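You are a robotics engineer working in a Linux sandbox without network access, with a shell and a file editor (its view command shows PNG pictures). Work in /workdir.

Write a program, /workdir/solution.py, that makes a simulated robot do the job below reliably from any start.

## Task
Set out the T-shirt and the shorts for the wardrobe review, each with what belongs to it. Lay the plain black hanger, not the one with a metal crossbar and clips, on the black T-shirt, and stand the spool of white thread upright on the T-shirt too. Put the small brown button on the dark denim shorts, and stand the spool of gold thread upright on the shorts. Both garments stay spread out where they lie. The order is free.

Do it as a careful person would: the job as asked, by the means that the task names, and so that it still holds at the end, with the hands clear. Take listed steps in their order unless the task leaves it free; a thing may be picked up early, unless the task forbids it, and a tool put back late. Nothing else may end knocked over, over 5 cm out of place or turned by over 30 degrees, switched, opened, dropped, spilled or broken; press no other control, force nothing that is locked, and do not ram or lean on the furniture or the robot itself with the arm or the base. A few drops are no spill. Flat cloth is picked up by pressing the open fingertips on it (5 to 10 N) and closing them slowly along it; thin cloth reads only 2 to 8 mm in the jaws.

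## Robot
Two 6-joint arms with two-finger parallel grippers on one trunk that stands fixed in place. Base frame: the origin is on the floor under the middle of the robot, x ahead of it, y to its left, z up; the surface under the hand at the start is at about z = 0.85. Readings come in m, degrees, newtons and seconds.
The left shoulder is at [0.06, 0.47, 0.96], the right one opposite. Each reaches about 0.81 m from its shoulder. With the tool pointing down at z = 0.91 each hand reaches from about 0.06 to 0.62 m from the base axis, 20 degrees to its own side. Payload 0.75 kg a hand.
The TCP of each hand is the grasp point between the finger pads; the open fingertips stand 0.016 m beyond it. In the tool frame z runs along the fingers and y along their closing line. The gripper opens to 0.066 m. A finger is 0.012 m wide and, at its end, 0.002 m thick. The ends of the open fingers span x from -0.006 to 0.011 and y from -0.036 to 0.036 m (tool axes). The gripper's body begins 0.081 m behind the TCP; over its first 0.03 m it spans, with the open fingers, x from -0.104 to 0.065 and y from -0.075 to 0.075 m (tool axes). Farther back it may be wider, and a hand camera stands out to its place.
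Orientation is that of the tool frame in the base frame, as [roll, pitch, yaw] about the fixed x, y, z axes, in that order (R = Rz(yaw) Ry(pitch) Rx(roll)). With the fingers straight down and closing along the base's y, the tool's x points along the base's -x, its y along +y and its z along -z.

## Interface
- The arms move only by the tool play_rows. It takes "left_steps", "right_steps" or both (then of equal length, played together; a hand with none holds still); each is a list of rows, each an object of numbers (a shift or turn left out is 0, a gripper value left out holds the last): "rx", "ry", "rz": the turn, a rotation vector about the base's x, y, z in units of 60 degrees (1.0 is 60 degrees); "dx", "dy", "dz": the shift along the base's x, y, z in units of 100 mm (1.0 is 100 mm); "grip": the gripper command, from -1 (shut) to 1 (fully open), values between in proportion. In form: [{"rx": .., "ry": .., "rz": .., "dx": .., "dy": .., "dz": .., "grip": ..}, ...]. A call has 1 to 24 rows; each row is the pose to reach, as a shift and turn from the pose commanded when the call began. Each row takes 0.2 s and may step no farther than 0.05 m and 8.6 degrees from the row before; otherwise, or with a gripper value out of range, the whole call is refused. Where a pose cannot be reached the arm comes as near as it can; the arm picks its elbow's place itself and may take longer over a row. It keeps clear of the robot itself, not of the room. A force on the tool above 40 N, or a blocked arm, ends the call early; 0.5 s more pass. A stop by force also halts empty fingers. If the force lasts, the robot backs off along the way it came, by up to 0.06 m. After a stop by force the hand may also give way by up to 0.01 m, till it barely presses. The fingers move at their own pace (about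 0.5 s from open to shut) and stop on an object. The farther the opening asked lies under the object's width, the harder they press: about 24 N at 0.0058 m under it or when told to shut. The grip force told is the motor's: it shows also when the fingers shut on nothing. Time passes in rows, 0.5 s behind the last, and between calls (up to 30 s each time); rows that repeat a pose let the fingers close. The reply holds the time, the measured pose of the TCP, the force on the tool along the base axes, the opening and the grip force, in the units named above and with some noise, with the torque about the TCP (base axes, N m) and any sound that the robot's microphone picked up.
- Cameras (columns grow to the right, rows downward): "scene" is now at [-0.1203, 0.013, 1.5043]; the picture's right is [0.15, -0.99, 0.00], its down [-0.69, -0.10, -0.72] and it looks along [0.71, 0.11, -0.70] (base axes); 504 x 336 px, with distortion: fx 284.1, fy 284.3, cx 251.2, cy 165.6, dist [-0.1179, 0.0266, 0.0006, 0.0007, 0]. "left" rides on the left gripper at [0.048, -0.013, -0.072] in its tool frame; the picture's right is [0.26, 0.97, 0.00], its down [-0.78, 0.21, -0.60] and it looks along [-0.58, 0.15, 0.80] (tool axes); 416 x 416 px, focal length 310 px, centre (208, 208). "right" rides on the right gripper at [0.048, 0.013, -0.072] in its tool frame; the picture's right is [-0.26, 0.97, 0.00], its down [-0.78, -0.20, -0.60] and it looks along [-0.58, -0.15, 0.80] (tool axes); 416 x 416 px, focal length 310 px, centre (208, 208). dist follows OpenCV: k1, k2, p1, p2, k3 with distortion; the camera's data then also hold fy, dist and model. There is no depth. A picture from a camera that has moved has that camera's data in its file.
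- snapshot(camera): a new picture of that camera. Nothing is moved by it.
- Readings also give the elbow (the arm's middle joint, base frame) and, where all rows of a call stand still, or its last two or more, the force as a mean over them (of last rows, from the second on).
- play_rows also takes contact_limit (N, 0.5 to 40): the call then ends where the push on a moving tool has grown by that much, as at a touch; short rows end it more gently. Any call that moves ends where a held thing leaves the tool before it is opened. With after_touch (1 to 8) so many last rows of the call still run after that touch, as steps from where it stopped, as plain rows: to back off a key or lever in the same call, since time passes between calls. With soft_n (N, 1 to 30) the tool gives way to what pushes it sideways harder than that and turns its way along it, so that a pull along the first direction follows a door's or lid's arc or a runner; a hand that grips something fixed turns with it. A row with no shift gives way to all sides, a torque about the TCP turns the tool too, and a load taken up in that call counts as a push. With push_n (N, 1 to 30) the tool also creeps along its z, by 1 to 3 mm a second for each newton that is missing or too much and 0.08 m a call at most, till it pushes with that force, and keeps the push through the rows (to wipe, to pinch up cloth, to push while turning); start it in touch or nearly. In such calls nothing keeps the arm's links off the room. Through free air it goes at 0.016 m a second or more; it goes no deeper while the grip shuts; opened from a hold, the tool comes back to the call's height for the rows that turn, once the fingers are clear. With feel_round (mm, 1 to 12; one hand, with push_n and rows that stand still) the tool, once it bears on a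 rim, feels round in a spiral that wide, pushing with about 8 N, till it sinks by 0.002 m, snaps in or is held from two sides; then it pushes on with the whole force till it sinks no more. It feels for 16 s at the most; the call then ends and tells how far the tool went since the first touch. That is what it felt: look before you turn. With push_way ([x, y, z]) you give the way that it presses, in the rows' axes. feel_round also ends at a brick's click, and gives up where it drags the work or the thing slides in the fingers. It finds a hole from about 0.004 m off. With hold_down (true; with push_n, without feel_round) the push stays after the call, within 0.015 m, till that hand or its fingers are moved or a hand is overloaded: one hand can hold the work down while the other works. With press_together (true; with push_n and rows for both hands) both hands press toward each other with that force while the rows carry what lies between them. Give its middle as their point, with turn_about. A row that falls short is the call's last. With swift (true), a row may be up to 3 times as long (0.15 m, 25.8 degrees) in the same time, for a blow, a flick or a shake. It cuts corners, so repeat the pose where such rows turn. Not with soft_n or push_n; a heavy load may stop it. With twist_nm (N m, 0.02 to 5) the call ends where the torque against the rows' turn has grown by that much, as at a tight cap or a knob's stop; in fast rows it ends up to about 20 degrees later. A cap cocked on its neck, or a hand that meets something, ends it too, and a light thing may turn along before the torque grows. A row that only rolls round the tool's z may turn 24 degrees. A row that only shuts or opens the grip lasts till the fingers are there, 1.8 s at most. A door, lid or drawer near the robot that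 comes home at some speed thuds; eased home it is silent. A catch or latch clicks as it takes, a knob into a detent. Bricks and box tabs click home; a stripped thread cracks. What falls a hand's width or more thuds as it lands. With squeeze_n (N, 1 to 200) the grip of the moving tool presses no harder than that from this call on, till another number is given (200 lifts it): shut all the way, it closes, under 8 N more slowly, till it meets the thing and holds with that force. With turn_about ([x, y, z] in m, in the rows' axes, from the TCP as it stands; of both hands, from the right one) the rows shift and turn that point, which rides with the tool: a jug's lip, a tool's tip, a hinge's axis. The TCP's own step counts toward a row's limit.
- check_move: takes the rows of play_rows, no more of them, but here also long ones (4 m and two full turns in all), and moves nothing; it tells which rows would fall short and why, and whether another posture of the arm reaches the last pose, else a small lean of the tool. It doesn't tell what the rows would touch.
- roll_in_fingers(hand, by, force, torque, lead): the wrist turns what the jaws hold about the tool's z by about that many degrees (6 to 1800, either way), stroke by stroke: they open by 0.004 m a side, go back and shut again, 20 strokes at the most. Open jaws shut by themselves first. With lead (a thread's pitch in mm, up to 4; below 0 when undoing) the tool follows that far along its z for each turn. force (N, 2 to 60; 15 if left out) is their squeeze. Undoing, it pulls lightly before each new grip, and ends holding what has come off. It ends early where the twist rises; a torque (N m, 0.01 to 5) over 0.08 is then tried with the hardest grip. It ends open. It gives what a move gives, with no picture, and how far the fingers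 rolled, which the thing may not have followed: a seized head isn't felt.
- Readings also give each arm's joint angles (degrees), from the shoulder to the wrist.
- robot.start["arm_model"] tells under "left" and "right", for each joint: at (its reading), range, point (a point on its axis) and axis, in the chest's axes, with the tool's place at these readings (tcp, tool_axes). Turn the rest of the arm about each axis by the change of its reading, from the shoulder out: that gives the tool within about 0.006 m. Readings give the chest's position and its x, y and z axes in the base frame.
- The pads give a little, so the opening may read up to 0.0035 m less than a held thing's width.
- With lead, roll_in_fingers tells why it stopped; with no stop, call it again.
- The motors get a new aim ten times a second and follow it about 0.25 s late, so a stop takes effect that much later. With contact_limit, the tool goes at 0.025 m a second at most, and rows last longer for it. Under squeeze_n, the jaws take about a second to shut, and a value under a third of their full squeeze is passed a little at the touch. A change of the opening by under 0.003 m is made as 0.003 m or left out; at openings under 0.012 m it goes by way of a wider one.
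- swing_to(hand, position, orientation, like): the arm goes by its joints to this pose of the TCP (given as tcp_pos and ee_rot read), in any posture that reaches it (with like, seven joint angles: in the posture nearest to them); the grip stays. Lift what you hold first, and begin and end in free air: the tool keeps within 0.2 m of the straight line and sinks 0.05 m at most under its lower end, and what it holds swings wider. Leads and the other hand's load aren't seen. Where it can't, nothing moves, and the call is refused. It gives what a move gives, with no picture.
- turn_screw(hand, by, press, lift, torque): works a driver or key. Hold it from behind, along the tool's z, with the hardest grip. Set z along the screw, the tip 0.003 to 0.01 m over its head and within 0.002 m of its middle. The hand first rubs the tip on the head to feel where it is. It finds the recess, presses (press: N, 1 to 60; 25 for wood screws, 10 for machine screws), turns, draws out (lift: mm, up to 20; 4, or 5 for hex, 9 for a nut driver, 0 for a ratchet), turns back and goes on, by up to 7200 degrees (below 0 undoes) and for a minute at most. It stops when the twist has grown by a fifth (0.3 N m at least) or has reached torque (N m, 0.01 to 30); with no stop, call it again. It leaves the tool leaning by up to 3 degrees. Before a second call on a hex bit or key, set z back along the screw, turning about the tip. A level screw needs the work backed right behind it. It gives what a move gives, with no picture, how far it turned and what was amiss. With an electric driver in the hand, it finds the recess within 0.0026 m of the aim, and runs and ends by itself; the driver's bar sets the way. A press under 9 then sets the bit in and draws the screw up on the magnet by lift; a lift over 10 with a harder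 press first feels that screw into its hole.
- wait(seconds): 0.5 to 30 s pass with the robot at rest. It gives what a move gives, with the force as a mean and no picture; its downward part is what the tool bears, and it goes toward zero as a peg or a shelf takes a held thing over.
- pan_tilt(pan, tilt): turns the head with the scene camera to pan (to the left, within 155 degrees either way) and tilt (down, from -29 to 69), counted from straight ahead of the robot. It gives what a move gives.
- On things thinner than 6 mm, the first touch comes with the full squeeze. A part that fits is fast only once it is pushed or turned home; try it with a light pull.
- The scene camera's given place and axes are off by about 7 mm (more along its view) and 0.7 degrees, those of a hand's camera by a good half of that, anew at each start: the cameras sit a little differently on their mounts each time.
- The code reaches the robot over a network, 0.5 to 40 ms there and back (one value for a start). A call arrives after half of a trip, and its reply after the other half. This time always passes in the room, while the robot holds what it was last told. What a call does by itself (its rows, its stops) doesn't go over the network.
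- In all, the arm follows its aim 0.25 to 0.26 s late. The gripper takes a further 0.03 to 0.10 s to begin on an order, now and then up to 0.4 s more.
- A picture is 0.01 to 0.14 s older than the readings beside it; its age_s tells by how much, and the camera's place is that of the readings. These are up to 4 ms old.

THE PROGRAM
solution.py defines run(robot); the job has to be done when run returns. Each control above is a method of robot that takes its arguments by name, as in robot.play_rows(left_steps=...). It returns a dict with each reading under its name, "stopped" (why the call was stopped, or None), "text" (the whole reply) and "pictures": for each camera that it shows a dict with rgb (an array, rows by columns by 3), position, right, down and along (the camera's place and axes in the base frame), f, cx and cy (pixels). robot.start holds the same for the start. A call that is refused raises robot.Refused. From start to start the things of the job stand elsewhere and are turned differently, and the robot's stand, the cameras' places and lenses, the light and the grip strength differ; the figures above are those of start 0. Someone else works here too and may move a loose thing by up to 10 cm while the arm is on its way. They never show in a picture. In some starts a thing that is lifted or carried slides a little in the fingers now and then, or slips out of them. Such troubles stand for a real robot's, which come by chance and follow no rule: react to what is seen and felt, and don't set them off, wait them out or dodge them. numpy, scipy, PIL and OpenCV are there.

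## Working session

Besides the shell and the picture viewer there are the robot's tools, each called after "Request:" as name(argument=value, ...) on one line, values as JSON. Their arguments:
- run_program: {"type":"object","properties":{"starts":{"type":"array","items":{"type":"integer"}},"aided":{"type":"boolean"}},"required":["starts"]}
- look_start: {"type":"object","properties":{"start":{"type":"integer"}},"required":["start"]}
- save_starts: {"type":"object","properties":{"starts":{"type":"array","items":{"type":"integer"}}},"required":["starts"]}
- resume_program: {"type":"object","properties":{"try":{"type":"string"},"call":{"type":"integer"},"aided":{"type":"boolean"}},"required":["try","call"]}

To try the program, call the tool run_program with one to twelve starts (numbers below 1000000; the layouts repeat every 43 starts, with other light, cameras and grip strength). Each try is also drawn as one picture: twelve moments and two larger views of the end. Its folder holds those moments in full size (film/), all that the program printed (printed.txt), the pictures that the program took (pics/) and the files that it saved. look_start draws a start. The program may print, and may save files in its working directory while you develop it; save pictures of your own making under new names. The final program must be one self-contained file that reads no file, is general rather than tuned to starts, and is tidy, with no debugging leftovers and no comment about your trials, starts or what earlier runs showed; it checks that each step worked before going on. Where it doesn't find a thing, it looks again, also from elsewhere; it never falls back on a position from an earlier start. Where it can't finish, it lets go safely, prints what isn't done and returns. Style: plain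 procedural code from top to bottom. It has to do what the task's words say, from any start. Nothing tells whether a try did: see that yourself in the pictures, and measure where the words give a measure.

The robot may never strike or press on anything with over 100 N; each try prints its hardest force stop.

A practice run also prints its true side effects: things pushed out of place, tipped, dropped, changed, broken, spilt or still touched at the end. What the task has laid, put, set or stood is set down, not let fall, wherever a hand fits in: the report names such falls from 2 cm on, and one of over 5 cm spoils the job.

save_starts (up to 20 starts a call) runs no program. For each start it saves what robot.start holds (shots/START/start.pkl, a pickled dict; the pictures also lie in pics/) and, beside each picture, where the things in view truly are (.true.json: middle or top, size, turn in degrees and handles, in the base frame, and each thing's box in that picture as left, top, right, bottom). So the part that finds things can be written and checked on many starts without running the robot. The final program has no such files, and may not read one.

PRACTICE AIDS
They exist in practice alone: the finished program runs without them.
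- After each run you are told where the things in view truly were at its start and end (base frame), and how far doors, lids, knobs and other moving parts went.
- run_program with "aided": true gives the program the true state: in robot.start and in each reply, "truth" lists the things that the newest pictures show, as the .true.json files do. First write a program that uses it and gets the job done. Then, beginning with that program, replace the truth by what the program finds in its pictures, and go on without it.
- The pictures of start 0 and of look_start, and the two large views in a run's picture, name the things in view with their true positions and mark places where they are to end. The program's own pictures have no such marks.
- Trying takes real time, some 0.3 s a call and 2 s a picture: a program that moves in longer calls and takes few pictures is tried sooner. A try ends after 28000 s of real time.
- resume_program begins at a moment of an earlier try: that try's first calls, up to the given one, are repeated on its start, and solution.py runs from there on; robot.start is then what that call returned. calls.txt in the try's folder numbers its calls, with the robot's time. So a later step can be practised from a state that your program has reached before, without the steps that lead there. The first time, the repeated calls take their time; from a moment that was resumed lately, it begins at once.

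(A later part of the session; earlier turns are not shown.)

```bash
cd /workdir && sed -n 420,780p core.py
```

```text
    across = unit(np.cross(ray, view.axes[1]))
    steps = np.array([across * 0.003, unit(np.cross(ray, across)) * 0.003, ray * 0.03])
    lean = unit(np.cross(axis, [0.6, 0.64, 0.48]))
    leans = np.array([lean, np.cross(axis, lean)]) * np.radians(sway)
    slack = 0.001 if view.camera == "scene" else 0.005 + 0.04 * distance
    angles = np.linspace(0, 2 * np.pi, 24, endpoint=False)
    pen = RADIUS[name] / (size * zoom)

    def overlap(middle, pole):
        pole = pole * np.sign(pole @ (view.position - middle))
        spoke = unit(np.cross(pole, across + 0.01 * lean))
        ring = np.cos(angles)[:, None] * spoke + np.sin(angles)[:, None] * np.cross(pole, spoke)
        rims = np.array([[end * pole + (part[2] - pen) * ring for end in part[:2]] for part in PARTS[name]]) + middle
        outlines = ((project(view, rims) - corner) * zoom * 16).reshape(len(rims), -1, 2).astype(np.int32)
        labels = np.zeros(own.shape, np.uint8)
        for number, outline in enumerate(outlines, 1):
            cv2.fillConvexPoly(labels, cv2.convexHull(outline), number, shift=4)
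        inside = labels > 0
        area = max(shown[inside].sum(), 0.5 * inside.sum(), 1)
        around = (cv2.dilate(labels, np.ones((25, 25), np.uint8)) > 0) & ~inside
        return layers[labels, rows, columns].sum() / (area + own[around].sum())

    def unpack(x):
        return centre + np.clip(x[:3], -12, 12) @ steps, unit(axis + x[3:] @ leans)

    def cost(x):
        middle, pole = unpack(x)
        off_level = 0 if rest is None else (middle[2] - TABLE - rest) / slack
        return 0.01 * (off_level ** 2 + x[3:] @ x[3:]) - overlap(middle, pole)

    x = np.zeros(5)
    for step in (1.0, -0.5):
        result = minimize(cost, x, method="Nelder-Mead",
                          options={"initial_simplex": x + step * np.eye(6, 5), "xatol": 0.03, "fatol": 5e-4})
        x = result.x
    middle, pole = unpack(x)
    upright = name == "button" or abs(pole[2]) > 0.85
    return SimpleNamespace(name=name, place=middle, axis=pole, score=-result.fun, upright=upright,
                           level=middle[2] - TABLE - (HEIGHT[name] / 2 if upright else RADIUS[name]))


def find_small(view, table, name, near=None, radius=0.13, avoid=(), level=0.0):
    """Find a spool, standing or lying, or the button, on a surface at about this level; None where there is none."""
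    half = level + HEIGHT[name] / 2
    ground = to_level(view, view.pixels, half)
    allowed = (read_map(table, ground) > 0.005) & (gap(ground, np.array(avoid)) > 0.03)
    if near is not None:
        allowed &= np.linalg.norm((ground - near)[..., :2], axis=-1) < radius
    if not allowed.any():
        return None
    typical = np.median(ground[allowed], axis=0) if near is None else near
    size = 2 * RADIUS[name] * view.focal[0] / max((typical - view.position) @ view.axes[2], 0.08)
    own = (own_colour(view, name) * allowed).astype(np.float32)
    response = cv2.GaussianBlur(own, (0, 0), 0.35 * size) - 1.5 * cv2.GaussianBlur(own, (0, 0), 1.2 * size)
    if name == "gold spool":
        gold = cv2.GaussianBlur(view.colour["gold"].astype(np.float32), (0, 0), 0.6 * size)
        response *= ramp(gold, 0.002, 0.012)
    peaks = allowed & (response > 0.12) & (response == cv2.dilate(response, np.ones((int(size) * 2 + 1,) * 2)))
    pixels = view.pixels[peaks][np.argsort(-response[peaks])[:4]]
    fits = [fit_shape(view, name, to_level(view, pixel, half), UP, half) for pixel in pixels]
    if near is not None:
        fits.append(fit_shape(view, name, at_height(near, half), UP, half))
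    best = max(fits, key=lambda fit: fit.score, default=None)
    if best and name != "button":
        start = to_level(view, project(view, best.place), level + RADIUS[name])
        lying = max((fit_shape(view, name, start, direction(heading), level + RADIUS[name], 12)
                     for heading in range(0, 180, 45)), key=lambda fit: fit.score)
        best = lying if lying.score > best.score + 0.03 * (view.camera == "scene") else best
    if best and best.score > (0.35 if view.camera == "scene" else 0.55) and abs(best.level) < 0.025:
        return best
    return None


def thin_lines(view):
    """A map of what stands out from its surroundings and is no wider than a hanger's bar."""
    light = from_above(view, view.light, zoom=4)
    nearest = distance_transform_edt(np.isnan(light), return_distances=False, return_indices=True)
    grey = np.clip(50 * np.nan_to_num(light[tuple(nearest)]) + 190, 0, 255).astype(np.uint8)
    lines = np.sqrt(ramp(cv2.absdiff(grey, cv2.medianBlur(grey, 45)) / 50, 0.08, 0.8))
    return cv2.resize(np.where(np.isnan(light), np.nan, lines), MAP.shape[1::-1], interpolation=cv2.INTER_AREA)


def find_hanger(lines, eye, near=None):
    """Match the plain hanger's closed frame to a map of the thin lines that are seen from `eye`.

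    From close by too little of it shows to tell its heading and level, so these are kept from the earlier sighting.
    """
    shown = np.isfinite(lines)
    lines = cv2.GaussianBlur(np.nan_to_num(lines), (0, 0), 1.0)
    allowed, headings, level = True, np.arange(0, 360, 3), 0
    if near is not None:
        allowed, level = np.linalg.norm(MAP - near.place[:2], axis=-1) < 0.13, near.level
        headings = near.heading + np.arange(-30, 31, 3) if eye[2] > near.place[2] + 0.16 else [near.heading]
    best, span = (-1.0, None), int(0.24 / CELL)
    for heading in headings:
        stencil = np.zeros((2 * span + 1,) * 2, np.float32)
        np.add.at(stencil, tuple((placed(HANGER_FRAME, (0, 0), heading) / CELL + span).round().astype(int).T), 1)
        votes = cv2.filter2D(lines, -1, stencil, borderType=cv2.BORDER_CONSTANT) * allowed
        if votes.max() > best[0]:
            best = votes.max(), np.r_[MAP.reshape(-1, 2)[votes.argmax()], heading, level, 0, 0]

    def on_map(x):
        """The frame at a place and heading, raised and leaned a little for the camera's errors, as mapped."""
        points = placed(HANGER_FRAME, x[:2], x[2])
        height = TABLE + BAR_RADIUS + x[3] + HANGER_FRAME @ x[4:]
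        return eye[:2] + (points - eye[:2]) * ((TABLE + CLOTH - eye[2]) / (height - eye[2]))[:, None]

    x = first = best[1]
    seen = read_map(shown.astype(float), on_map(x)) > 0.9
    if seen.sum() < 15:
        return None
    slack = np.array([1, 1, 1, 0.0003, 0.04, 0.04] if len(headings) == 1 else
                     [1, 1, 20, 0.003, 0.08, 0.08] if eye[2] < TABLE + 0.5 else [1, 1, 20, 0.0003, 0.008, 0.008])
    for blur in (2.0, 0.3):
        image = cv2.GaussianBlur(lines, (0, 0), blur) * np.hypot(blur, 1.2)
        simplex = x + np.eye(7, 6) * np.minimum(0.4 * slack, [0.004, 0.004, 1.5, 1, 1, 1])
        x = minimize(lambda x: 0.01 * np.sum(((x - first) / slack) ** 2) - read_map(image, on_map(x)[seen]).mean(), x,
                     method="Nelder-Mead", options={"initial_simplex": simplex, "xatol": 0.01, "fatol": 1e-4}).x
    found, bar = seen & (read_map(lines, on_map(x)) > 0.2), HANGER_FRAME[:, 0] == HANGER_FRAME[0, 0]
    if (found & ~bar).sum() < 13 or found.sum() < 0.55 * seen.sum() or (near is None and (found & bar).sum() < 12):
        return None
    return SimpleNamespace(name="hanger", place=at_height(x, BAR_RADIUS + x[3]), heading=x[2], upright=True,
                           level=x[3], score=found.sum() / seen.sum())


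def depth_inside(mask):
    """The distance to a mask's edge: positive within it, negative outside."""
    return CELL * (distance_transform_edt(np.pad(mask, 1))[1:-1, 1:-1] - distance_transform_edt(~mask))


def find_garments(light, warm):
    """The T-shirt and the shorts are the two large dark sheets; the denim is the bluer one."""
    dark = cv2.morphologyEx((light < -0.7).astype(np.uint8), cv2.MORPH_OPEN, np.ones((7, 7), np.uint8))
    count, labels = cv2.connectedComponents(dark)
    sheets = [binary_fill_holes(labels == number) for number in range(1, count)]
    sheets = sorted((sheet for sheet in sheets if sheet.sum() * CELL ** 2 > 0.08), key=np.sum)[-2:]
    if len(sheets) < 2:
        return {}
    sheets.sort(key=lambda sheet: np.nanmedian(warm[sheet]))
    return {name: SimpleNamespace(inside=depth_inside(sheet), middle=MAP[sheet].mean(0))
            for name, sheet in zip(("shorts", "T-shirt"), sheets)}


def find_table(light, warm, known):
    """The table's top is the outline round the largest stretch of light wood and what is known to be part of it."""
    top = ((light > -0.4) & (abs(warm) < 0.12)) | known
    _, labels, stats, _ = cv2.connectedComponentsWithStats(
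        cv2.morphologyEx(top.astype(np.uint8), cv2.MORPH_OPEN, np.ones((7, 7), np.uint8)))
    largest = labels == 1 + stats[1:, cv2.CC_STAT_AREA].argmax()
    hull = cv2.convexHull(cv2.findNonZero(largest.astype(np.uint8)))
    return depth_inside(cv2.fillConvexPoly(np.zeros(top.shape, np.uint8), hull, 1) > 0)


def merged(views, mapping):
    """Two views' maps as one, each place taken from the view that shows it nearer to its middle."""
    off_centre = [from_above(view, np.linalg.norm(view.pixels - view.centre, axis=-1)) for view in views]
    return np.where(np.less(*np.nan_to_num(off_centre, nan=1e6)), *map(mapping, views))


def survey(job, variant=0):
    """Map the garments with the head camera and give the things that it finds. Variants look from other poses."""
    aside, tilt, pans = ((0, 48, (20, -22)), (15, 42, (-11, 10)), (-15, 54, (28, -31)))[variant % 3]
    for hand in SHOULDER:
        park(job, hand, aside)
    views = []
    for pan in pans:
        job.now = job.robot.pan_tilt(pan=pan, tilt=tilt)
        views.append(look(job, "scene"))
    light, warm = merged(views, lambda view: [from_above(view, view.light), from_above(view, view.warm)])
    garments = find_garments(light, warm)
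    if garments:
        job.cloth = np.maximum(*(garment.inside for garment in garments.values()))
        job.table = find_table(light, warm, job.table > 0 if job.garments else job.cloth > -0.008)
        job.garments = garments
    if not job.garments:
        return {}
    for view in views:
        view.hidden |= read_map(job.table, view.ground) <= 0
    lines = merged(views, thin_lines)
    things = {"hanger": find_hanger(lines, views[0].position)}
    for name in ("gold spool", "white spool", "button"):
        avoid = [things["gold spool"].place] if things.get("gold spool") else []
        fits = [find_small(view, job.table, name, avoid=avoid) for view in views]
        things[name] = max(filter(None, fits), key=lambda fit: fit.score, default=None)
    return {name: thing for name, thing in things.items() if thing}


# ---------------------------------------------------------------- planning

def outline(thing):
    """Flat points that cover a thing where it lies."""
    if thing.name == "hanger":
        return placed(HANGER_SHAPE, thing.place, thing.heading)
    return thing.place[None, :2]


def obstacles(job, name, tall=False):
    """Flat points that cover the other things, or only those of them that a carried thing would not pass over."""
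    others = [thing for thing in job.things.values() if thing.name != name and (not tall or "spool" in thing.name)]
    return np.vstack([np.empty((0, 2))] + [outline(thing) for thing in others])


def hand_outline(tilt):
    """Flat points under the low parts of a hand, x along its heading."""
    behind = np.linspace(0, 0.14 * np.sign(tilt) * ramp(abs(tilt), 15, 45), 5)
    return np.array([(-back, side * (0.03 + 0.25 * abs(back))) for back in behind for side in (-1, 0, 1)])


def lowest_tilt(hand, place, heading, most=62):
    """The least tilt at which a hand reaches a place, with a bent elbow if that can be had; None if it is too far."""
    options = [(tilt, EASY_REACH) for tilt in sorted(range(-20, most - 5, 2), key=abs)]
    options += [(most - 6, 0.58), (most - 4, 0.585), (most - 2, 0.59), (most, FULL_REACH)]
    return next((tilt for tilt, limit in options if reaches(hand, place, heading, tilt, limit)), None)


def choose_hand(thing):
    """The hand beside the thing's garment, unless the other one has to bring the thing nearer first."""
    hand = NEAR_HAND[GARMENT[thing.name]]
    if thing.name == "hanger" and neck_in_reach(thing):
        return hand
    place = bar_middle(thing) if thing.name == "hanger" else thing.place
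    limit = 0.62 if thing.name == "hanger" else 0.735 if is_tall(thing) else 0.66
    far, other = distance_from(hand, place), distance_from(OTHER[hand], place)
    return OTHER[hand] if far > limit and other < far - 0.015 * (far < 0.765) else hand


def grip_point(hand, thing, heading, tilt):
    """Where the TCP goes: above the middle of a spool, and with the fingertips at the table for the button."""
    if thing.name == "button":
        return thing.place + (tip_drop(tilt) - HEIGHT["button"] / 2) * UP
    if thing.upright:
        place = thing.place + np.interp(tilt, [44, 56, 62, 68], [0.009, 0.013, 0.013, 0.016]) * UP
        return within_reach(hand, place, heading, tilt, FULL_REACH + 0.001)
    return thing.place + (tip_drop(tilt) - 0.008) * UP + 0.006 * direction(heading) * (tilt < -25)


def tip_drop(tilt):
    """How far the lowest corner of the fingertips lies under the TCP."""
    return TIP * np.cos(np.radians(tilt)) + 0.005 * abs(np.sin(np.radians(tilt)))


def choose_grip(job, hand, thing):
    """The heading and tilt at which the hand reaches a small thing with its fingers clear of cloth and other things."""
    toward = radial(hand, thing.place)
    options = []
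    for swing in range(-80, 81, 10):
        heading = toward + swing
        tilt = lowest_tilt(hand, thing.place + 0.012 * UP, heading, 62 if is_tall(thing) else 52)
        if tilt is None:
            continue
        cost = abs(swing) / 100 + abs(tilt) / 10 + 3 * crowding(job, thing, heading, tilt)
        if thing.name == "button":
            tips = np.array([(x, y) for x in (-0.008, 0.008) for y in (-0.026, -0.018, 0.018, 0.026)])
            cost += 6 * share_on_cloth(thing.view, placed(tips, thing.place, heading), thing.place[2])
        elif not thing.upright:
            askew = abs(axis_from(thing, heading))
            cost += min(askew, 100 - askew) / 10
        options.append((cost, heading, tilt))
    if not options and distance_from(hand, thing.place) > FULL_REACH + HAND_LENGTH + TIP:
        raise Setback(f"the {thing.name} is out of reach")
    return min(options)[1:] if options else (toward, 68 if is_tall(thing) else 56)


def is_tall(thing):
    return "spool" in thing.name and thing.upright


def crowding(job, thing, heading, tilt):
    """From 0 to 1, how near the other things come to a hand that takes this one."""
    return ramp(-gap(placed(hand_outline(tilt), thing.place, heading), obstacles(job, thing.name)).min(), -0.03, 0)


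def axis_from(thing, heading):
    """The angle from a heading to the axis of a lying spool, between -90 and 90 degrees."""
    return wrap(2 * (bearing(thing.axis) - heading)) / 2


def share_on_cloth(view, points, level):
    pixels = project(view, np.c_[points, np.full(len(points), level)])
    return np.mean(map_coordinates(view.light, pixels.T[::-1], order=1) < -0.7)


def choose_spot(job, ground, toward, turns):
    """The pose (x, y, swing) within reach at which the load lies best: on good ground, near a place, and with the
    other things clear of it and of the hand.

    The swing is the hand's heading as counted from the line out of its shoulder; it may change by one of the turns.
    """
    load, others = job.load, obstacles(job, job.load.thing.name)
    options = []
    for turn in turns:
        spots = MAP[::3, ::3].reshape(-1, 2)
        headings = radial(load.hand, spots) + load.swing + turn
        near = reaches(load.hand, at_height(spots, 0.053), headings, load.tilt)
        drawn = -0.2 * np.linalg.norm(placed(load.middle, spots, headings)[:, 0] - toward[:2], axis=-1)
        best = np.argsort(-read_map(ground, spots) - drawn - 9 * near)[:1200]
        spots, headings = spots[best], headings[best]
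        worth = read_map(ground, placed(load.shape, spots, headings)).min(-1) + drawn[best]
        room = gap(placed(np.vstack([load.shape, hand_outline(load.tilt)]), spots, headings), others).min(-1)
        score = worth + 2 * np.minimum(room, 0.08) - abs(turn) / 5000
        options.append((score.max(), *spots[score.argmax()], load.swing + turn))
    return np.array(max(options)[1:])


def on_garment(job, name):
    """How good a ground each place is for a thing, and the place to aim for: well inside its garment."""
    garment = job.garments[GARMENT[name]]
    return np.minimum(garment.inside, 0.09), garment.middle


def on_wood(job, margin=0.07):
    """How good a ground each place is for setting a thing down meanwhile: bare wood, off the table's edge."""
    return 2 * np.minimum(np.minimum(-job.cloth, job.table - 0.05), margin)


def plan_way(job, goal):
    """Poses (x, y, swing) from here to the goal by way of one corner, which keep the load and hand off the spools."""
    load, start = job.load, tool_pose(job, job.load.hand)[0]
    ends, shape = np.array([[*start[:2], load.swing], goal]), np.vstack([load.shape, hand_outline(load.tilt)])
    others, ticks = obstacles(job, load.thing.name, tall=True), np.arange(-0.18, 0.181, 0.03)
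    options = []
    for dx, dy, turn in product(ticks, ticks, (0, -15, 15, -30, 30) if load.thing.name == "hanger" else (0,)):
        corner = ends.mean(0) + [dx, dy, turn]
        poses = np.vstack([np.linspace(ends[0], corner, 10), np.linspace(corner, ends[1], 10)])
        headings = radial(load.hand, poses) + poses[:, 2]
        room = np.minimum(gap(placed(shape, poses, headings), others).min(-1), read_map(job.table, poses))
        length = np.linalg.norm(np.diff(poses, axis=0) * [1, 1, 0.002], axis=-1).sum()
        cost = length + 3 * np.sum(ramp(-room, -0.07, 0) ** 2) + 0.01 * np.hypot(dx, dy)
        cost += 10 * (not reaches(load.hand, at_height(corner, start[2] - TABLE), headings[10], load.tilt, FULL_REACH))
        options.append((cost, *corner))
    corners = np.array([ends[0], min(options)[1:], ends[1]])
    return np.vstack([np.linspace(a, b, 2 + int(np.linalg.norm((b - a) * [1, 1, 0.003]) / 0.09))[1:]
                      for a, b in zip(corners, corners[1:])])


def along_bar(hand, hanger):
    """The heading along the hanger's bar that leads away from the hand's shoulder."""
    return min((hanger.heading + 90, hanger.heading - 90), key=lambda h: abs(wrap(h - radial(hand, hanger.place))))


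def bar_middle(hanger):
    return hanger.place + HANGER_HALF[0][0] * direction(hanger.heading)


def neck_in_reach(hanger):
    """Whether the hand beside the T-shirt can take the neck; one that leans far gets too little of it."""
    hand = NEAR_HAND["T-shirt"]
    return reaches(hand, hanger.place + 0.04 * UP, along_bar(hand, hanger), 28)


def hanger_grip(hand, hanger, part):
    """The hand's place, heading and tilt for the flat neck beside the hook's stem, or for the middle of the bar."""
    place, heading = hanger.place if part == "neck" else bar_middle(hanger), along_bar(hand, hanger)
    tilt = lowest_tilt(hand, place + 0.04 * UP, heading, 46)
    if tilt is None:
        raise Setback("the hanger is out of reach")
    beside = 0.0125 + 0.009 * np.sin(np.radians(tilt)) if part == "neck" else -0.011
    return place - beside * direction(heading) + (tip_drop(tilt) - BAR_RADIUS) * UP, heading, tilt


# ---------------------------------------------------------------- looking with the hands
```

```bash
cd /workdir && sed -n 780,1080p core.py
```

```text
# ---------------------------------------------------------------- looking with the hands

def aim(job, hand, place, heading, tilt, distance):
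    """Bring a place into the hand camera's view, at a distance along the fingers."""
    park(job, OTHER[hand])
    travel(job, hand, place - tool_axes(heading, tilt) @ [-0.19 * distance, 0, distance], heading, tilt)


def measure(job, hand, name, near, radius=0.13):
    """Find a thing near an earlier sighting in a new picture of a hand's camera; the result holds that view."""
    view = look(job, hand)
    if name == "hanger":
        found = find_hanger(thin_lines(view), view.position, near if radius <= 0.13 else None)
    else:
        avoid = [other.place for other in job.things.values() if "spool" in other.name and other.name != name]
        found = find_small(view, job.table, name, near.place, radius, avoid, near.level)
    if found:
        found.view = view
    return found


def measure_again(job, hand, thing, tolerance, needed=True):
    """Measure a thing from nearer by; it has to be about where it was."""
    closer = measure(job, hand, thing.name, thing)
    if needed and not closer:
        raise Setback(f"the {thing.name} is not seen where it was")
    closer = job.things[thing.name] = closer or thing
    if closer.upright != thing.upright or np.linalg.norm(outline(closer) - outline(thing), axis=-1).max() > tolerance:
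        raise Setback(f"the {thing.name} is not where it was")
    return closer


def sightings(job, name):
    """Where a thing may be: as last known, as the head camera sees it, as the hand cameras see it from on high."""
    if name in job.things:
        yield job.things[name]
    for variant in (1, 2):
        yield survey(job, variant).get(name)
    for y, x in product(np.arange(0.55, -0.8, -0.26), (0.33, 0.62)):
        hand, near = "left" if y > 0 else "right", SimpleNamespace(place=at_height((x, y), 0), level=0)
        aim(job, hand, near.place, radial(hand, near.place), 15, 0.24)
        yield measure(job, hand, name, near, radius=0.22)


def look_closely(job, guess):
    """Measure a thing from near by with the camera of the hand that would take it."""
    hand = choose_hand(guess)
    if guess.name == "hanger":
        heading = along_bar(hand, guess)
        aim(job, hand, guess.place - 0.05 * direction(guess.heading) - 0.09 * direction(heading), heading, 5, 0.17)
    else:
        heading = radial(hand, guess.place)
        tilt = lowest_tilt(hand, guess.place, heading)
        aim(job, hand, guess.place, heading, 40 if tilt is None else min(tilt, 40), 0.13)
    return measure(job, hand, guess.name, guess)


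def inspect(job, name):
    """Find a thing and measure it; None if it is found nowhere."""
    for guess in filter(None, sightings(job, name)):
        found = look_closely(job, guess)
        if found and choose_hand(found) != found.view.camera and not in_place(job, found):
            found = look_closely(job, found)
        if found:
            job.things[name] = found
            return found
    return None


def in_place(job, thing):
    """Whether a thing lies or stands as it should, with all of it on its garment."""
    inside = read_map(job.garments[GARMENT[thing.name]].inside, outline(thing)).min()
    if thing.name == "button" and inside > -0.02 and hasattr(thing, "view") and inside < 0.05:
        ring = np.array([0.026 * direction(heading)[:2] for heading in range(0, 360, 20)])
        return share_on_cloth(thing.view, ring + thing.place[:2], thing.place[2]) == 1
    return thing.upright and inside > (0.015 if thing.name == "hanger" else 0.05)


# ---------------------------------------------------------------- handling

def reach_table(job, hand, goal, opening):
    """Bring the narrowed fingertips down to the table, and give its level as felt. They stay just over cloth."""
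    set_opening(job, hand, opening)
    touch_down(job, hand, goal)
    place, _, tilt = tool_state(job, hand)
    if over_cloth(job, goal):
        shift(job, hand, 0.012 * UP, pace=0.01)
        ease_down(job, hand, place[2] + 0.003)
    return place[2] - tip_drop(tilt) - TABLE


def close_on(job, hand, thing, part):
    """Shut the fingers, and check by the opening that they hold the thing."""
    opening = set_opening(job, hand, 0, rows=6)
    least, most = OPENINGS[part]
    if not least < opening < most:
        set_opening(job, hand, min(opening + 0.016, OPEN), rows=6)
        raise Setback(f"the {thing.name} is not in the fingers")
    place, heading, tilt = tool_state(job, hand)
    job.load = SimpleNamespace(
        hand=hand, thing=thing, opening=opening, place=place, heading=heading, tilt=tilt,
        swing=wrap(heading - radial(hand, place)), level=place[2] - CLOTH * over_cloth(job, place),
        middle=placed((thing.place - place)[None], (0, 0), -heading),
        shape=placed(outline(thing)[::3] - place[:2], (0, 0), -heading))


def over_cloth(job, place, margin=0.0):
    return read_map(job.cloth, place[None])[0] > -margin


def carry(job, ground, toward, turns=(0,)):
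    """Lift the load just clear of the table, and take it over the best place for it."""
    load = job.load
    height = load.level + CARRY[load.thing.name] - TABLE
    raised = within_reach(load.hand, at_height(load.place, height), load.heading, load.tilt)
    move(job, load.hand, raised, load.heading, load.tilt, within=0.006, pace=0.015)
    for pose in plan_way(job, choose_spot(job, ground, toward, turns)):
        heading = radial(load.hand, pose) + pose[2]
        move(job, load.hand, at_height(pose, height), heading, load.tilt, within=0.012, pace=0.02)
        if job.now[load.hand + "_width"] < 0.7 * load.opening:
            raise Setback(f"the {load.thing.name} has slipped")


def holding(job):
    return job.load and job.now[job.load.hand + "_width"] > 0.002


def release(job):
    """Open the fingers a little, and note where that leaves the load."""
    load, held = job.load, holding(job)
    place, heading, _ = tool_state(job, load.hand)
    load.thing.place = np.r_[placed(load.middle, place, heading)[0], load.thing.place[2]]
    if load.thing.name == "hanger":
        load.thing.heading += heading - load.heading
    job.load = None
    if held:
        set_opening(job, load.hand, min(load.opening + 0.016, OPEN), rows=6)


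def set_down(job):
    """Lower the load and let go: on wood where it is felt to bear, on cloth at its level, as pressing would ruck it."""
    load, place = job.load, tool_pose(job, job.load.hand)[0]
    if over_cloth(job, place, 0.03):
        ease_down(job, load.hand, load.level + CLOTH + HAIR[load.thing.name] + 0.00012 * abs(load.tilt))
    else:
        touch_down(job, load.hand, np.r_[place[:2], load.level])
    release(job)


def deliver(job, direct):
    """Set the load down on its garment, or else on the wood where the hand beside that garment reaches it easily."""
    thing = job.load.thing
    near_hand = NEAR_HAND[GARMENT[thing.name]]
    if direct and job.load.hand == near_hand:
        carry(job, *on_garment(job, thing.name))
    else:
        carry(job, on_wood(job), SHOULDER[near_hand] + 0.59 * direction(radial(near_hand, thing.place)))
    set_down(job)


def pick_small(job, hand, thing, heading, tilt):
    """Close in on a spool or the button, measuring it again on the way, and grip it."""
    aim(job, hand, thing.place, heading, min(tilt, 52), 0.05)
    thing = measure_again(job, hand, thing, 0.03)
    hover = 0.01 * UP * (thing.name == "button")
    move(job, hand, grip_point(hand, thing, heading, tilt) + hover, heading, tilt, within=0.003, pace=0.015)
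    if tilt <= 30:
        thing = measure_again(job, hand, thing, 0.014, needed=False)
        move(job, hand, grip_point(hand, thing, heading, tilt) + hover, heading, tilt, within=0.003, pace=0.015)
    if thing.name == "button":
        reach_table(job, hand, grip_point(hand, thing, heading, tilt), 0.036)
    close_on(job, hand, thing, thing.name if thing.upright else "lying spool")


def move_small(job, thing):
    """Move a standing spool or the button. A hand that leans far is unsure of its height, so it keeps off the cloth."""
    heading, tilt = choose_grip(job, thing.view.camera, thing)
    pick_small(job, thing.view.camera, thing, heading, tilt)
    deliver(job, direct=tilt <= 30)


def move_hanger(job, hanger):
    """Lay the hanger on the T-shirt by its neck; the round bar would roll in the grip, and only serves to fetch it.

    At the neck the fingertips come down well short of the hook's stem, and then slide up to it.
    """
    hand, near_hand = hanger.view.camera, NEAR_HAND["T-shirt"]
    part = "neck" if hand == near_hand and neck_in_reach(hanger) else "bar"
    aim(job, hand, *hanger_grip(hand, hanger, part), 0.05)
    hanger = measure_again(job, hand, hanger, 0.035)
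    place, heading, tilt = hanger_grip(hand, hanger, part)
    short = place - 0.011 * direction(heading)
    move(job, hand, short + 0.014 * UP, heading, tilt, within=0.003, pace=0.015)
    hanger.level = reach_table(job, hand, short, 0.046)
    if part == "neck":
        hanger = measure_again(job, hand, hanger, 0.015, needed=False)
        place = np.r_[hanger_grip(hand, hanger, part)[0][:2], tool_pose(job, hand)[0][2]]
        move(job, hand, place, heading, tilt, within=0.002, pace=0.005)
    close_on(job, hand, hanger, part)
    if part == "neck":
        carry(job, *on_garment(job, "hanger"), turns=range(-60, 61, 10))
    else:
        nearer = SHOULDER[near_hand] + 0.5 * direction(radial(near_hand, hanger.place))
        carry(job, on_wood(job, 0.02), nearer, turns=range(-40, 41, 10))
    set_down(job)


def stand_up(job, spool):
    """Grip a lying spool with the hand leaning back, and tip the hand forward by a right angle.

    For that it has to lie on the wood, near the shoulder and pointing at it; if it does not, it is laid so instead.
    """
    hand = spool.view.camera
    swing = axis_from(spool, radial(hand, spool.place))
    heading = radial(hand, spool.place) + swing
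    if (abs(swing) < 30 and reaches(hand, spool.place, heading, -35) and not over_cloth(job, spool.place, 0.02)
            and not crowding(job, spool, heading, -35)):
        pick_small(job, hand, spool, heading, -35)
        for tilt in (-35, 55):
            move(job, hand, at_height(spool.place, 0.06), heading, tilt, within=0.01, pace=0.015)
        job.load.tilt, job.load.level = 55, job.load.level + 0.012
        carry(job, on_wood(job), spool.place)
    else:
        heading, tilt = choose_grip(job, hand, spool)
        pick_small(job, hand, spool, heading, tilt)
        if tilt > 30:
            return deliver(job, direct=False)
        by_ends = job.load.opening > 0.036
        ground = on_wood(job) - (distance_from(hand, MAP) > 0.43)
        carry(job, ground, SHOULDER[hand] + 0.42 * direction(-48 * OUTWARD[hand]),
              turns=[by_ends * np.copysign(80, job.load.swing) - job.load.swing])
    set_down(job)


def recover(job):
    """After a setback, set down what is still held and draw the hands clear."""
    with suppress(Setback, job.robot.Refused):
        if holding(job):
            set_down(job)
    with suppress(Setback, job.robot.Refused):
        if job.load:
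            release(job)
    for hand in SHOULDER:
        with suppress(Setback, job.robot.Refused):
            withdraw(job, hand)


def set_out(job, name):
    """Look at a thing and take the next step with it, until it is seen in place. Tell whether it came to that."""
    for _ in range(10):
        try:
            thing = inspect(job, name)
            if not thing:
                print(f"The {name} is not found.")
                return False
            if in_place(job, thing):
                return True
            job.handled = True
            if name == "hanger":
                move_hanger(job, thing)
            elif thing.upright:
                move_small(job, thing)
            else:
                stand_up(job, thing)
        except (Setback, job.robot.Refused) as reason:
            print(f"Setback with the {name}: {reason}")
            recover(job)
    return False


def disturbed(before, after):
    """The garments that no longer cover the table where they did."""
    return [name for name, garment in before.items() if np.mean(after[name].inside[garment.inside > 0.03] > 0) < 0.9]


def run(robot):
    """Go over the things in rounds, until a round finds all of them in place without having to touch one."""
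    job = SimpleNamespace(
        robot=robot, now=robot.start, wood={}, table=np.ones(MAP.shape[:2]), cloth=None, garments={}, things={},
        load=None, parked=set(), handled=False,
        mount={hand: SimpleNamespace(lit=0, offset=np.zeros(3), quality=0) for hand in SHOULDER})
    undone, spread = list(GARMENT), {}
    for attempt in range(4):
        job.handled = False
        try:
            seen = survey(job, 0 if job.garments else attempt)
            if job.garments:
                spread, job.things = spread or job.garments, {**seen, **job.things}
                doubtful = [name for name in GARMENT
                            if not (name in seen and in_place(job, seen[name]) and in_place(job, job.things[name]))]
                undone = [name for name in doubtful if not set_out(job, name)]
            for hand in SHOULDER:
                park(job, hand)
        except (Setback, robot.Refused) as reason:
            print("Setback:", reason)
            recover(job)
        if not undone and not job.handled:
            break
    faults = [f"the {name} is not seen to be on the {GARMENT[name]}" for name in undone]
    faults += [f"the {name} did not stay spread out" for name in disturbed(spread, job.garments)]
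    print("Not done: " + "; ".join(faults) + "." if faults else "Done.")
```

```bash
cd /workdir && ls; ls runs 2>/dev/null | tail -5; cat tr.sh; cat pics.py; cat devtail.py | head -80
```

```text
an1.py
an2.py
an3.py
build.sh
core.py
devtail.py
ed.py
exp1.py
exp2.py
exp3.py
marks.py
mont.py
offline.py
pics
pics.py
runs
shots
showlog.py
solution.py
start0
t1.py
t10.py
t11.py
t12.py
t13.py
t14.py
t15.py
t16.py
t2.py
t3.py
t4.py
t5.py
t6.py
t7.py
t8.py
t9.py
tmp
tr.sh
026_start59
026_start60
026_start61
026_start62
027_start98
#!/bin/bash
# tr.sh run from to
awk -v a=${2:-0} -v b=${3:-9999} '{n=substr($1,2)+0; if(n>=a&&n<=b)print}' /workdir/runs/$1/trace.txt | sed 's/  */ /g; s/[()]//g; s/np.True_/T/g' | cut -c1-${4:-150}
import pickle,sys,numpy as np,cv2
# usage: pics.py out cols scale run:idx run:idx ...   (idx = log index, or the last picture before it)
ims=[];cache={}
for a in sys.argv[4:]:
    run,idxs=a.split(':')
    L=cache.setdefault(run,pickle.load(open(f'runs/{run}/log.pkl','rb')))
    for i in idxs.split(','):
        i=min(int(i),len(L)-1)
        while L[i][0]!='snapshot': i-=1
        im=list(L[i][2]['pictures'].values())[0]['rgb'][:,:,::-1].copy()
        s=float(sys.argv[3]); im=cv2.resize(im,None,fx=s,fy=s,interpolation=cv2.INTER_AREA if s<1 else cv2.INTER_CUBIC)
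        cv2.putText(im,f'{run[4:]}:{i}',(3,14),0,.5,(0,0,255),1); ims.append(im)
c=int(sys.argv[2]);H=max(i.shape[0] for i in ims);W=max(i.shape[1] for i in ims)
m=np.zeros((-(-len(ims)//c)*H,c*W,3),np.uint8)
for k,i in enumerate(ims): m[k//c*H:k//c*H+i.shape[0],k%c*W:k%c*W+i.shape[1]]=i
cv2.imwrite(sys.argv[1],m)


# ---------------------------------------------------------------- development logger
import pickle as _pickle, traceback as _tb
_LOG, _TXT, _OUT, _print = [], [], [], print


def trace(*a):
    t = " ".join(map(str, a)).replace("array", "").replace("np.float64", "")
    _TXT.append(f"[{len(_LOG)}] " + t)


def mark(job, hand, tag):
    if "truth" not in job.robot.start:
        return trace("MARK", tag, tool_pose(job, hand)[0])
    r = job.robot.snapshot(camera=hand)
    p, axes = tool_pose(job, hand)
    held = [t for t in r.get("truth", []) if np.linalg.norm(p - t["centre"]) < (0.2 if "hanger" in t["name"] else 0.04) and "shorts" not in t["name"] and "black" not in t["name"]]
    trace("MARK", tag, p, [(((t["centre"] - p) * 1000).round(1), t["tilt"], t["foot_top_z"]) for t in held])


def print(*a, _p=print):
    trace("PRINT", *a)
    _OUT.append(" ".join(map(str, a)).replace("Setback with the ", "").replace("the ", "")[:70].replace("stopped in row", "row"))


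class _Logger:
    def __init__(self, robot):
        self._r, self.start, self.Refused = robot, robot.start, robot.Refused
        _LOG.append(("start", {}, robot.start))

    def __getattr__(self, name):
        def call(**kw):
            r = getattr(self._r, name)(**kw)
            _LOG.append((name, kw, r))
            return r
        return call


_measure, _close_on, _carry, _release, _survey = measure, close_on, carry, release, survey


def measure(job, hand, name, *a, **k):
    found = _measure(job, hand, name, *a, **k)
    trace("  seen", name, found and (found.place.round(4), round(found.heading, 1) if name == "hanger" else found.axis.round(2), round(found.score, 2)),
          round(job.mount[hand].quality, 2))
    return found


def close_on(job, hand, thing, part):
    _close_on(job, hand, thing, part)
    mark(job, hand, f"closed {thing.name} {job.load.opening}")


def carry(job, *a, **k):
    _carry(job, *a, **k)
    mark(job, job.load.hand, "carried")


def release(job):
    if holding(job):
        mark(job, job.load.hand, "release")
    _release(job)


def survey(job, *a):
    things = _survey(job, *a)
    trace("survey", {k: (v.place.round(3), round(v.score, 2), bool(v.upright)) for k, v in things.items()})
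    return things


_run = run


def run(robot):
    try:
        _run(_Logger(robot))
    except Exception:
        print(_tb.format_exc()[-600:])
    finally:
```

```bash
cd /workdir && ./tr.sh 027_start98 0 400 140 | head -90; cat t16.py; cat offline.py
```

```text
[8] survey {'hanger': [0.469, 0.061, 0.854], 0.96, True, 'gold spool': [0.246, 0.563, 0.871], 0.81, True, 'white spool': [0.619, 0.027, 0.87
[14] survey {'hanger': [0.47 , 0.06 , 0.854], 0.96, True, 'gold spool': [0.242, 0.562, 0.871], 0.79, True, 'white spool': [0.623, 0.026, 0.8
[20] survey {'hanger': [0.467, 0.062, 0.854], 0.96, True, 'gold spool': [0.237, 0.562, 0.871], 0.73, True, 'white spool': [0.637, 0.023, 0.8
[22] seen hanger None 0.84
[24] seen hanger None 0.85
[26] seen hanger None 0.98
[28] seen hanger None 0.98
[31] seen hanger [0.4708, 0.0297, 0.8539], 357.5, 0.97 0.98
[36] seen hanger [0.475 , 0.0446, 0.8525], 361.6, 0.96 1.0
[38] seen hanger [0.4709, 0.0545, 0.8525], 362.0, 1.0 1.0
[53] MARK closed hanger 0.0047 [0.3719 0.0504 0.8687] [[109.1, -12.4, -14.7], 90, [0.85, 0.858]]
[60] MARK carried [0.3081 0.0442 0.9094] [[102.9, -40.2, -15.4], 90, [0.888, 0.9]]
[96] MARK release [0.3089 0.0453 0.8703] [[104.1, -41.3, -16.3], 90, [0.85, 0.858]]
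[104] seen hanger [0.4233, 0.0134, 0.8554], 705.5, 0.97 1.0
[107] seen hanger [0.4175, 0.01 , 0.8554], 705.7, 1.0 1.0
[119] seen hanger [0.4138, 0.0076, 0.8568], 705.5, 0.74 1.0
[125] MARK closed hanger 0.0152 [4.050e-01 8.000e-04 8.691e-01] [[ 4. , 8.2, -15.1], 91, [0.847, 0.861]]
[136] MARK carried [ 0.5852 -0.4345 0.9059] [[ 11.8, 8.5, -13.9], 91, [0.882, 0.903]]
[143] MARK release [ 0.5874 -0.4373 0.8826] [[ 11.6, 8.3, -13.6], 90, [0.859, 0.879]]
[151] seen hanger [ 0.6062, -0.4336, 0.8565], 665.9, 0.97 1.0
[158] survey {'gold spool': [0.243, 0.562, 0.871], 0.79, True, 'white spool': [0.623, 0.026, 0.871], 0.78, True, 'button': [0.279, 0.284, 0.
[164] survey {'gold spool': [0.236, 0.563, 0.871], 0.73, True, 'white spool': [0.614, 0.027, 0.871], 0.8, True, 'button': [0.284, 0.283, 0.8
[166] seen white spool [0.2442, 0.5443, 0.8767], [ 0.02, -0.04, 1. ], 0.96 0.98
[168] seen white spool [0.2494, 0.5445, 0.8731], [-0.25, -0.15, 0.96], 0.9 0.98
[170] seen white spool None 0.98
[170] PRINT Setback with the white spool: the white spool is not seen where it was
[173] seen white spool [0.2821, 0.4943, 0.8722], [-0.34, 0.06, 0.94], 0.88 0.98
[176] seen white spool [0.2842, 0.499 , 0.8702], [-0.29, -0.14, 0.95], 0.87 0.98
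[178] seen white spool [0.284 , 0.5003, 0.8702], [-0.3 , -0.19, 0.93], 0.84 0.98
[180] MARK closed white spool 0.0245 [0.2821 0.4983 0.8772] [[-8.1, -1.3, -5.2], 1, [0.85, 0.893]]
[187] MARK carried [0.2842 0.1533 0.9028] [[-5.2, 6.7, -5.8], 1, [0.875, 0.918]]
[206] MARK release [0.2848 0.1524 0.8771] [[-4.8, 6.6, -6.1], 0, [0.85, 0.892]]
[216] seen white spool [0.3018, 0.2433, 0.8439], [ 0.55, 0.69, -0.47], 0.81 1.0
[221] seen white spool None 0.98
[227] survey {'gold spool': [0.286, 0.176, 0.871], 0.75, True, 'white spool': [0.624, 0.026, 0.871], 0.78, True, 'button': [0.279, 0.284, 0.
[233] survey {'gold spool': [0.29 , 0.175, 0.871], 0.78, True, 'white spool': [0.636, 0.023, 0.871], 0.8, True, 'button': [0.284, 0.283, 0.8
[235] seen white spool None 0.98
[237] seen white spool [0.5532, 0.6991, 0.8599], [ 0.04, 1. , -0.03], 0.88 0.98
[239] seen white spool None 0.98
[241] seen white spool [0.3004, 0.1178, 0.8518], [-0.82, 0.56, 0.1 ], 0.65 0.98
[245] seen white spool [0.2911, 0.2419, 0.8429], [-0.14, 0.84, -0.52], 0.78 1.0
[250] seen white spool None 0.98
[252] seen white spool None 0.98
[255] seen white spool None 0.98
[258] seen white spool [ 0.6206, -0.0028, 0.8714], [-0. , 0.03, 1. ], 0.91 0.98
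[262] seen white spool [0.6189, 0.0142, 0.8785], [-0.05, 0.04, 1. ], 0.95 1.0
[268] seen white spool [ 6.238e-01, -4.000e-04, 8.725e-01], [-0. , -0.03, 1. ], 0.89 0.98
[270] seen white spool [6.237e-01, 3.000e-04, 8.738e-01], [-0.03, -0.04, 1. ], 0.9 0.98
[273] MARK closed white spool 0.0217 [ 0.6237 -0.004 0.887 ] [[ -5.7, 5. , -15. ], 0, [0.85, 0.893]]
[280] MARK carried [ 0.5113 -0.0981 0.9155] [[ -4.3, 6.1, -15.5], 0, [0.879, 0.921]]
[315] MARK release [ 0.5116 -0.0984 0.8877] [[ -3.6, 5.4, -15.7], 3, [0.85, 0.893]]
[325] seen white spool [ 0.5135, -0.0914, 0.8779], [-0.07, 0. , 1. ], 0.96 1.0
[327] seen white spool [ 0.5113, -0.0883, 0.8742], [-0.07, 0.01, 1. ], 0.97 1.0
[330] seen white spool [ 0.5101, -0.0868, 0.8721], [-0.06, 0.02, 1. ], 0.97 1.0
[336] MARK closed white spool 0.0251 [ 0.5083 -0.0867 0.8772] [[-0.3, -6.3, -5.2], 1, [0.851, 0.893]]
[343] MARK carried [ 0.4277 -0.2929 0.9083] [[-2.7, -3.1, -5.3], 1, [0.882, 0.924]]
[352] MARK release [ 0.4299 -0.2923 0.8863] [[-1.9, -3.7, -5.3], 2, [0.859, 0.903]]
[359] seen white spool [ 0.4354, -0.2978, 0.8833], [-0.06, 0.03, 1. ], 0.96 1.0
[366] survey {'gold spool': [0.286, 0.176, 0.871], 0.76, True, 'white spool': [ 0.437, -0.277, 0.871], 0.82, True, 'button': [0.279, 0.284, 
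[372] survey {'gold spool': [0.29 , 0.175, 0.871], 0.78, True, 'white spool': [ 0.428, -0.275, 0.871], 0.86, True, 'button': [0.285, 0.283, 
[374] seen gold spool None 0.98
[376] seen gold spool [0.559 , 0.701 , 0.8521], [ 0.4 , 0.82, -0.41], 0.74 0.98
[378] seen gold spool None 0.98
[380] seen gold spool [0.2779, 0.1546, 0.8669], [-0.03, 0.04, 1. ], 0.88 0.98
[382] seen gold spool [0.2822, 0.1552, 0.8735], [-0.08, 0.04, 1. ], 0.89 0.98
[384] seen gold spool [0.2819, 0.156 , 0.8719], [-0.01, 0.01, 1. ], 0.91 0.98
[386] seen gold spool [0.2823, 0.156 , 0.8714], [-0.01, 0.01, 1. ], 0.94 0.98
[388] MARK closed gold spool 0.0245 [0.2816 0.1571 0.8794] [[-1.6, 2.9, -8.4], 1, [0.85, 0.893]]
[397] MARK carried [0.6084 0.512 0.9061] [[-3.4, 0. , -7.1], 1, [0.878, 0.92]]
"""replay the first survey of runs offline"""
import pickle,sys,numpy as np,cv2,core as C,offline as O
from types import SimpleNamespace as NS
C.trace=lambda *a:None; C.park=lambda *a:None
ims=[]
for run in sys.argv[1:]:
    L=pickle.load(open(f'runs/{run}/log.pkl','rb'))
    k=[i for i,(n,kw,r) in enumerate(L) if n=='pan_tilt'][:2]; it=iter([L[k[0]][2],L[k[0]+1][2],L[k[1]][2],L[k[1]+1][2]])
    rb=NS(pan_tilt=lambda **kw:next(it),snapshot=lambda **kw:next(it))
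    job=NS(robot=rb,now=None,wood={},garments={},table=np.ones(C.MAP.shape[:2]))
    seen=C.survey(job)
    T={t['name']:np.array(t['centre']) for i in k for t in L[i+1][2].get('truth',[])}
    m=job.table>0; j=np.searchsorted(C.MAP_Y,[-.5,0,.5])
    print(run,'edge x',[round(C.MAP_X[m[:,a].argmax()],3) for a in j],'y',round(C.MAP_Y[m[60].argmax()],2),*[f"{n[:4]} {seen[n].score:.2f}/{1000*np.linalg.norm((seen[n].place-T.get(O.TN[n],np.nan))[:2]):.0f}{'' if seen[n].upright else 'L'}" if n in seen else n+' NONE' for n in C.GARMENT])
    ims.append((0.5*m+0.5*(job.cloth>0))[::-1,::-1].astype(np.float32))
O.sheet(ims,5,scale=0.5)
import pickle,numpy as np,cv2,time
from types import SimpleNamespace as NS
import core as C
C.trace=lambda *a:None
class Fake:
    def __init__(s): s.r=None
    def snapshot(s,camera): return s.r
def newjob():
    j=NS(robot=Fake(),now=None,wood={},mount={h:NS(lit=0,offset=np.zeros(3),quality=0) for h in C.SHOULDER},cloth=np.full(C.MAP.shape[:2],-1.0),things={})
    j.scene=j
    return j
def views(run,only=None):
    """yield (index, view, rgb, truth dict, job) for all pictures of a run, in order"""
    L=pickle.load(open(f'runs/{run}/log.pkl','rb')); job=newjob(); seen=[]
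    for i,(n,kw,r) in enumerate(L):
        if n!='snapshot': job.now=r; continue
        job.robot.r=r; v=C.look(job,kw['camera'])
        if kw['camera']=='scene' and len(seen)<2:
            seen.append(v)
            if len(seen)==2:
                l=[C.from_above(s,s.light) for s in seen]; w=[C.from_above(s,s.warm) for s in seen]
                f=np.isfinite(l[0])&~(np.isfinite(l[1])&(C.MAP[...,1]<0))
                G=C.find_garments(np.where(f,*l),np.where(f,*w))
                if G: job.cloth=np.maximum(*(g.inside for g in G.values())); job.garments=G
        yield i,v,r['pictures'][kw['camera']]['rgb'],{t['name']:t for t in r.get('truth',[])},job
def draw(view,rgb,f):
    im=rgb.copy()
    if f is None: return im
    if f.name=='hanger':
        P=C.placed(C.HANGER_SHAPE,f.place,f.heading); 
        for u in C.project(view,np.c_[P,np.full(len(P),f.place[2])]): cv2.circle(im,(int(u[0]),int(u[1])),1,(255,0,0),-1)
        return im
    a=f.axis; s=C.unit(np.cross(a,[.6,.64,.48])); t=np.linspace(0,6.283,30)[:,None]
    for e in(-1,1):
        P=f.place+e*C.HEIGHT[f.name]/2*a+C.RADIUS[f.name]*(np.cos(t)*s+np.sin(t)*np.cross(a,s))
        cv2.polylines(im,[(C.project(view,P)*16).astype(np.int32)],True,(255,0,0),1,cv2.LINE_AA,4)
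    return im
def sheet(ims,cols,out='tmp/a.png',scale=1):
    ims=[cv2.resize(i,None,fx=scale,fy=scale,interpolation=cv2.INTER_AREA if scale<1 else cv2.INTER_CUBIC) for i in ims]
    H=max(i.shape[0] for i in ims);W=max(i.shape[1] for i in ims)
    m=np.zeros((-(-len(ims)//cols)*H,cols*W,3),np.uint8)
    for k,i in enumerate(ims):
        if i.ndim==2: i=np.dstack([np.clip(np.nan_to_num(i)*255,0,255).astype(np.uint8)]*3)
        m[k//cols*H:k//cols*H+i.shape[0],k%cols*W:k%cols*W+i.shape[1]]=i
    cv2.imwrite(out,m[:,:,::-1])
TN={'white spool':'thread spool','gold spool':'gold topstitching thread','button':'button','hanger':'T-shirt hanger'}
```

```bash
cd /workdir && python pics.py tmp/a.png 4 0.8 027_start98:166,168,178,216,237,241,245,376
```

```text
(no output)
```

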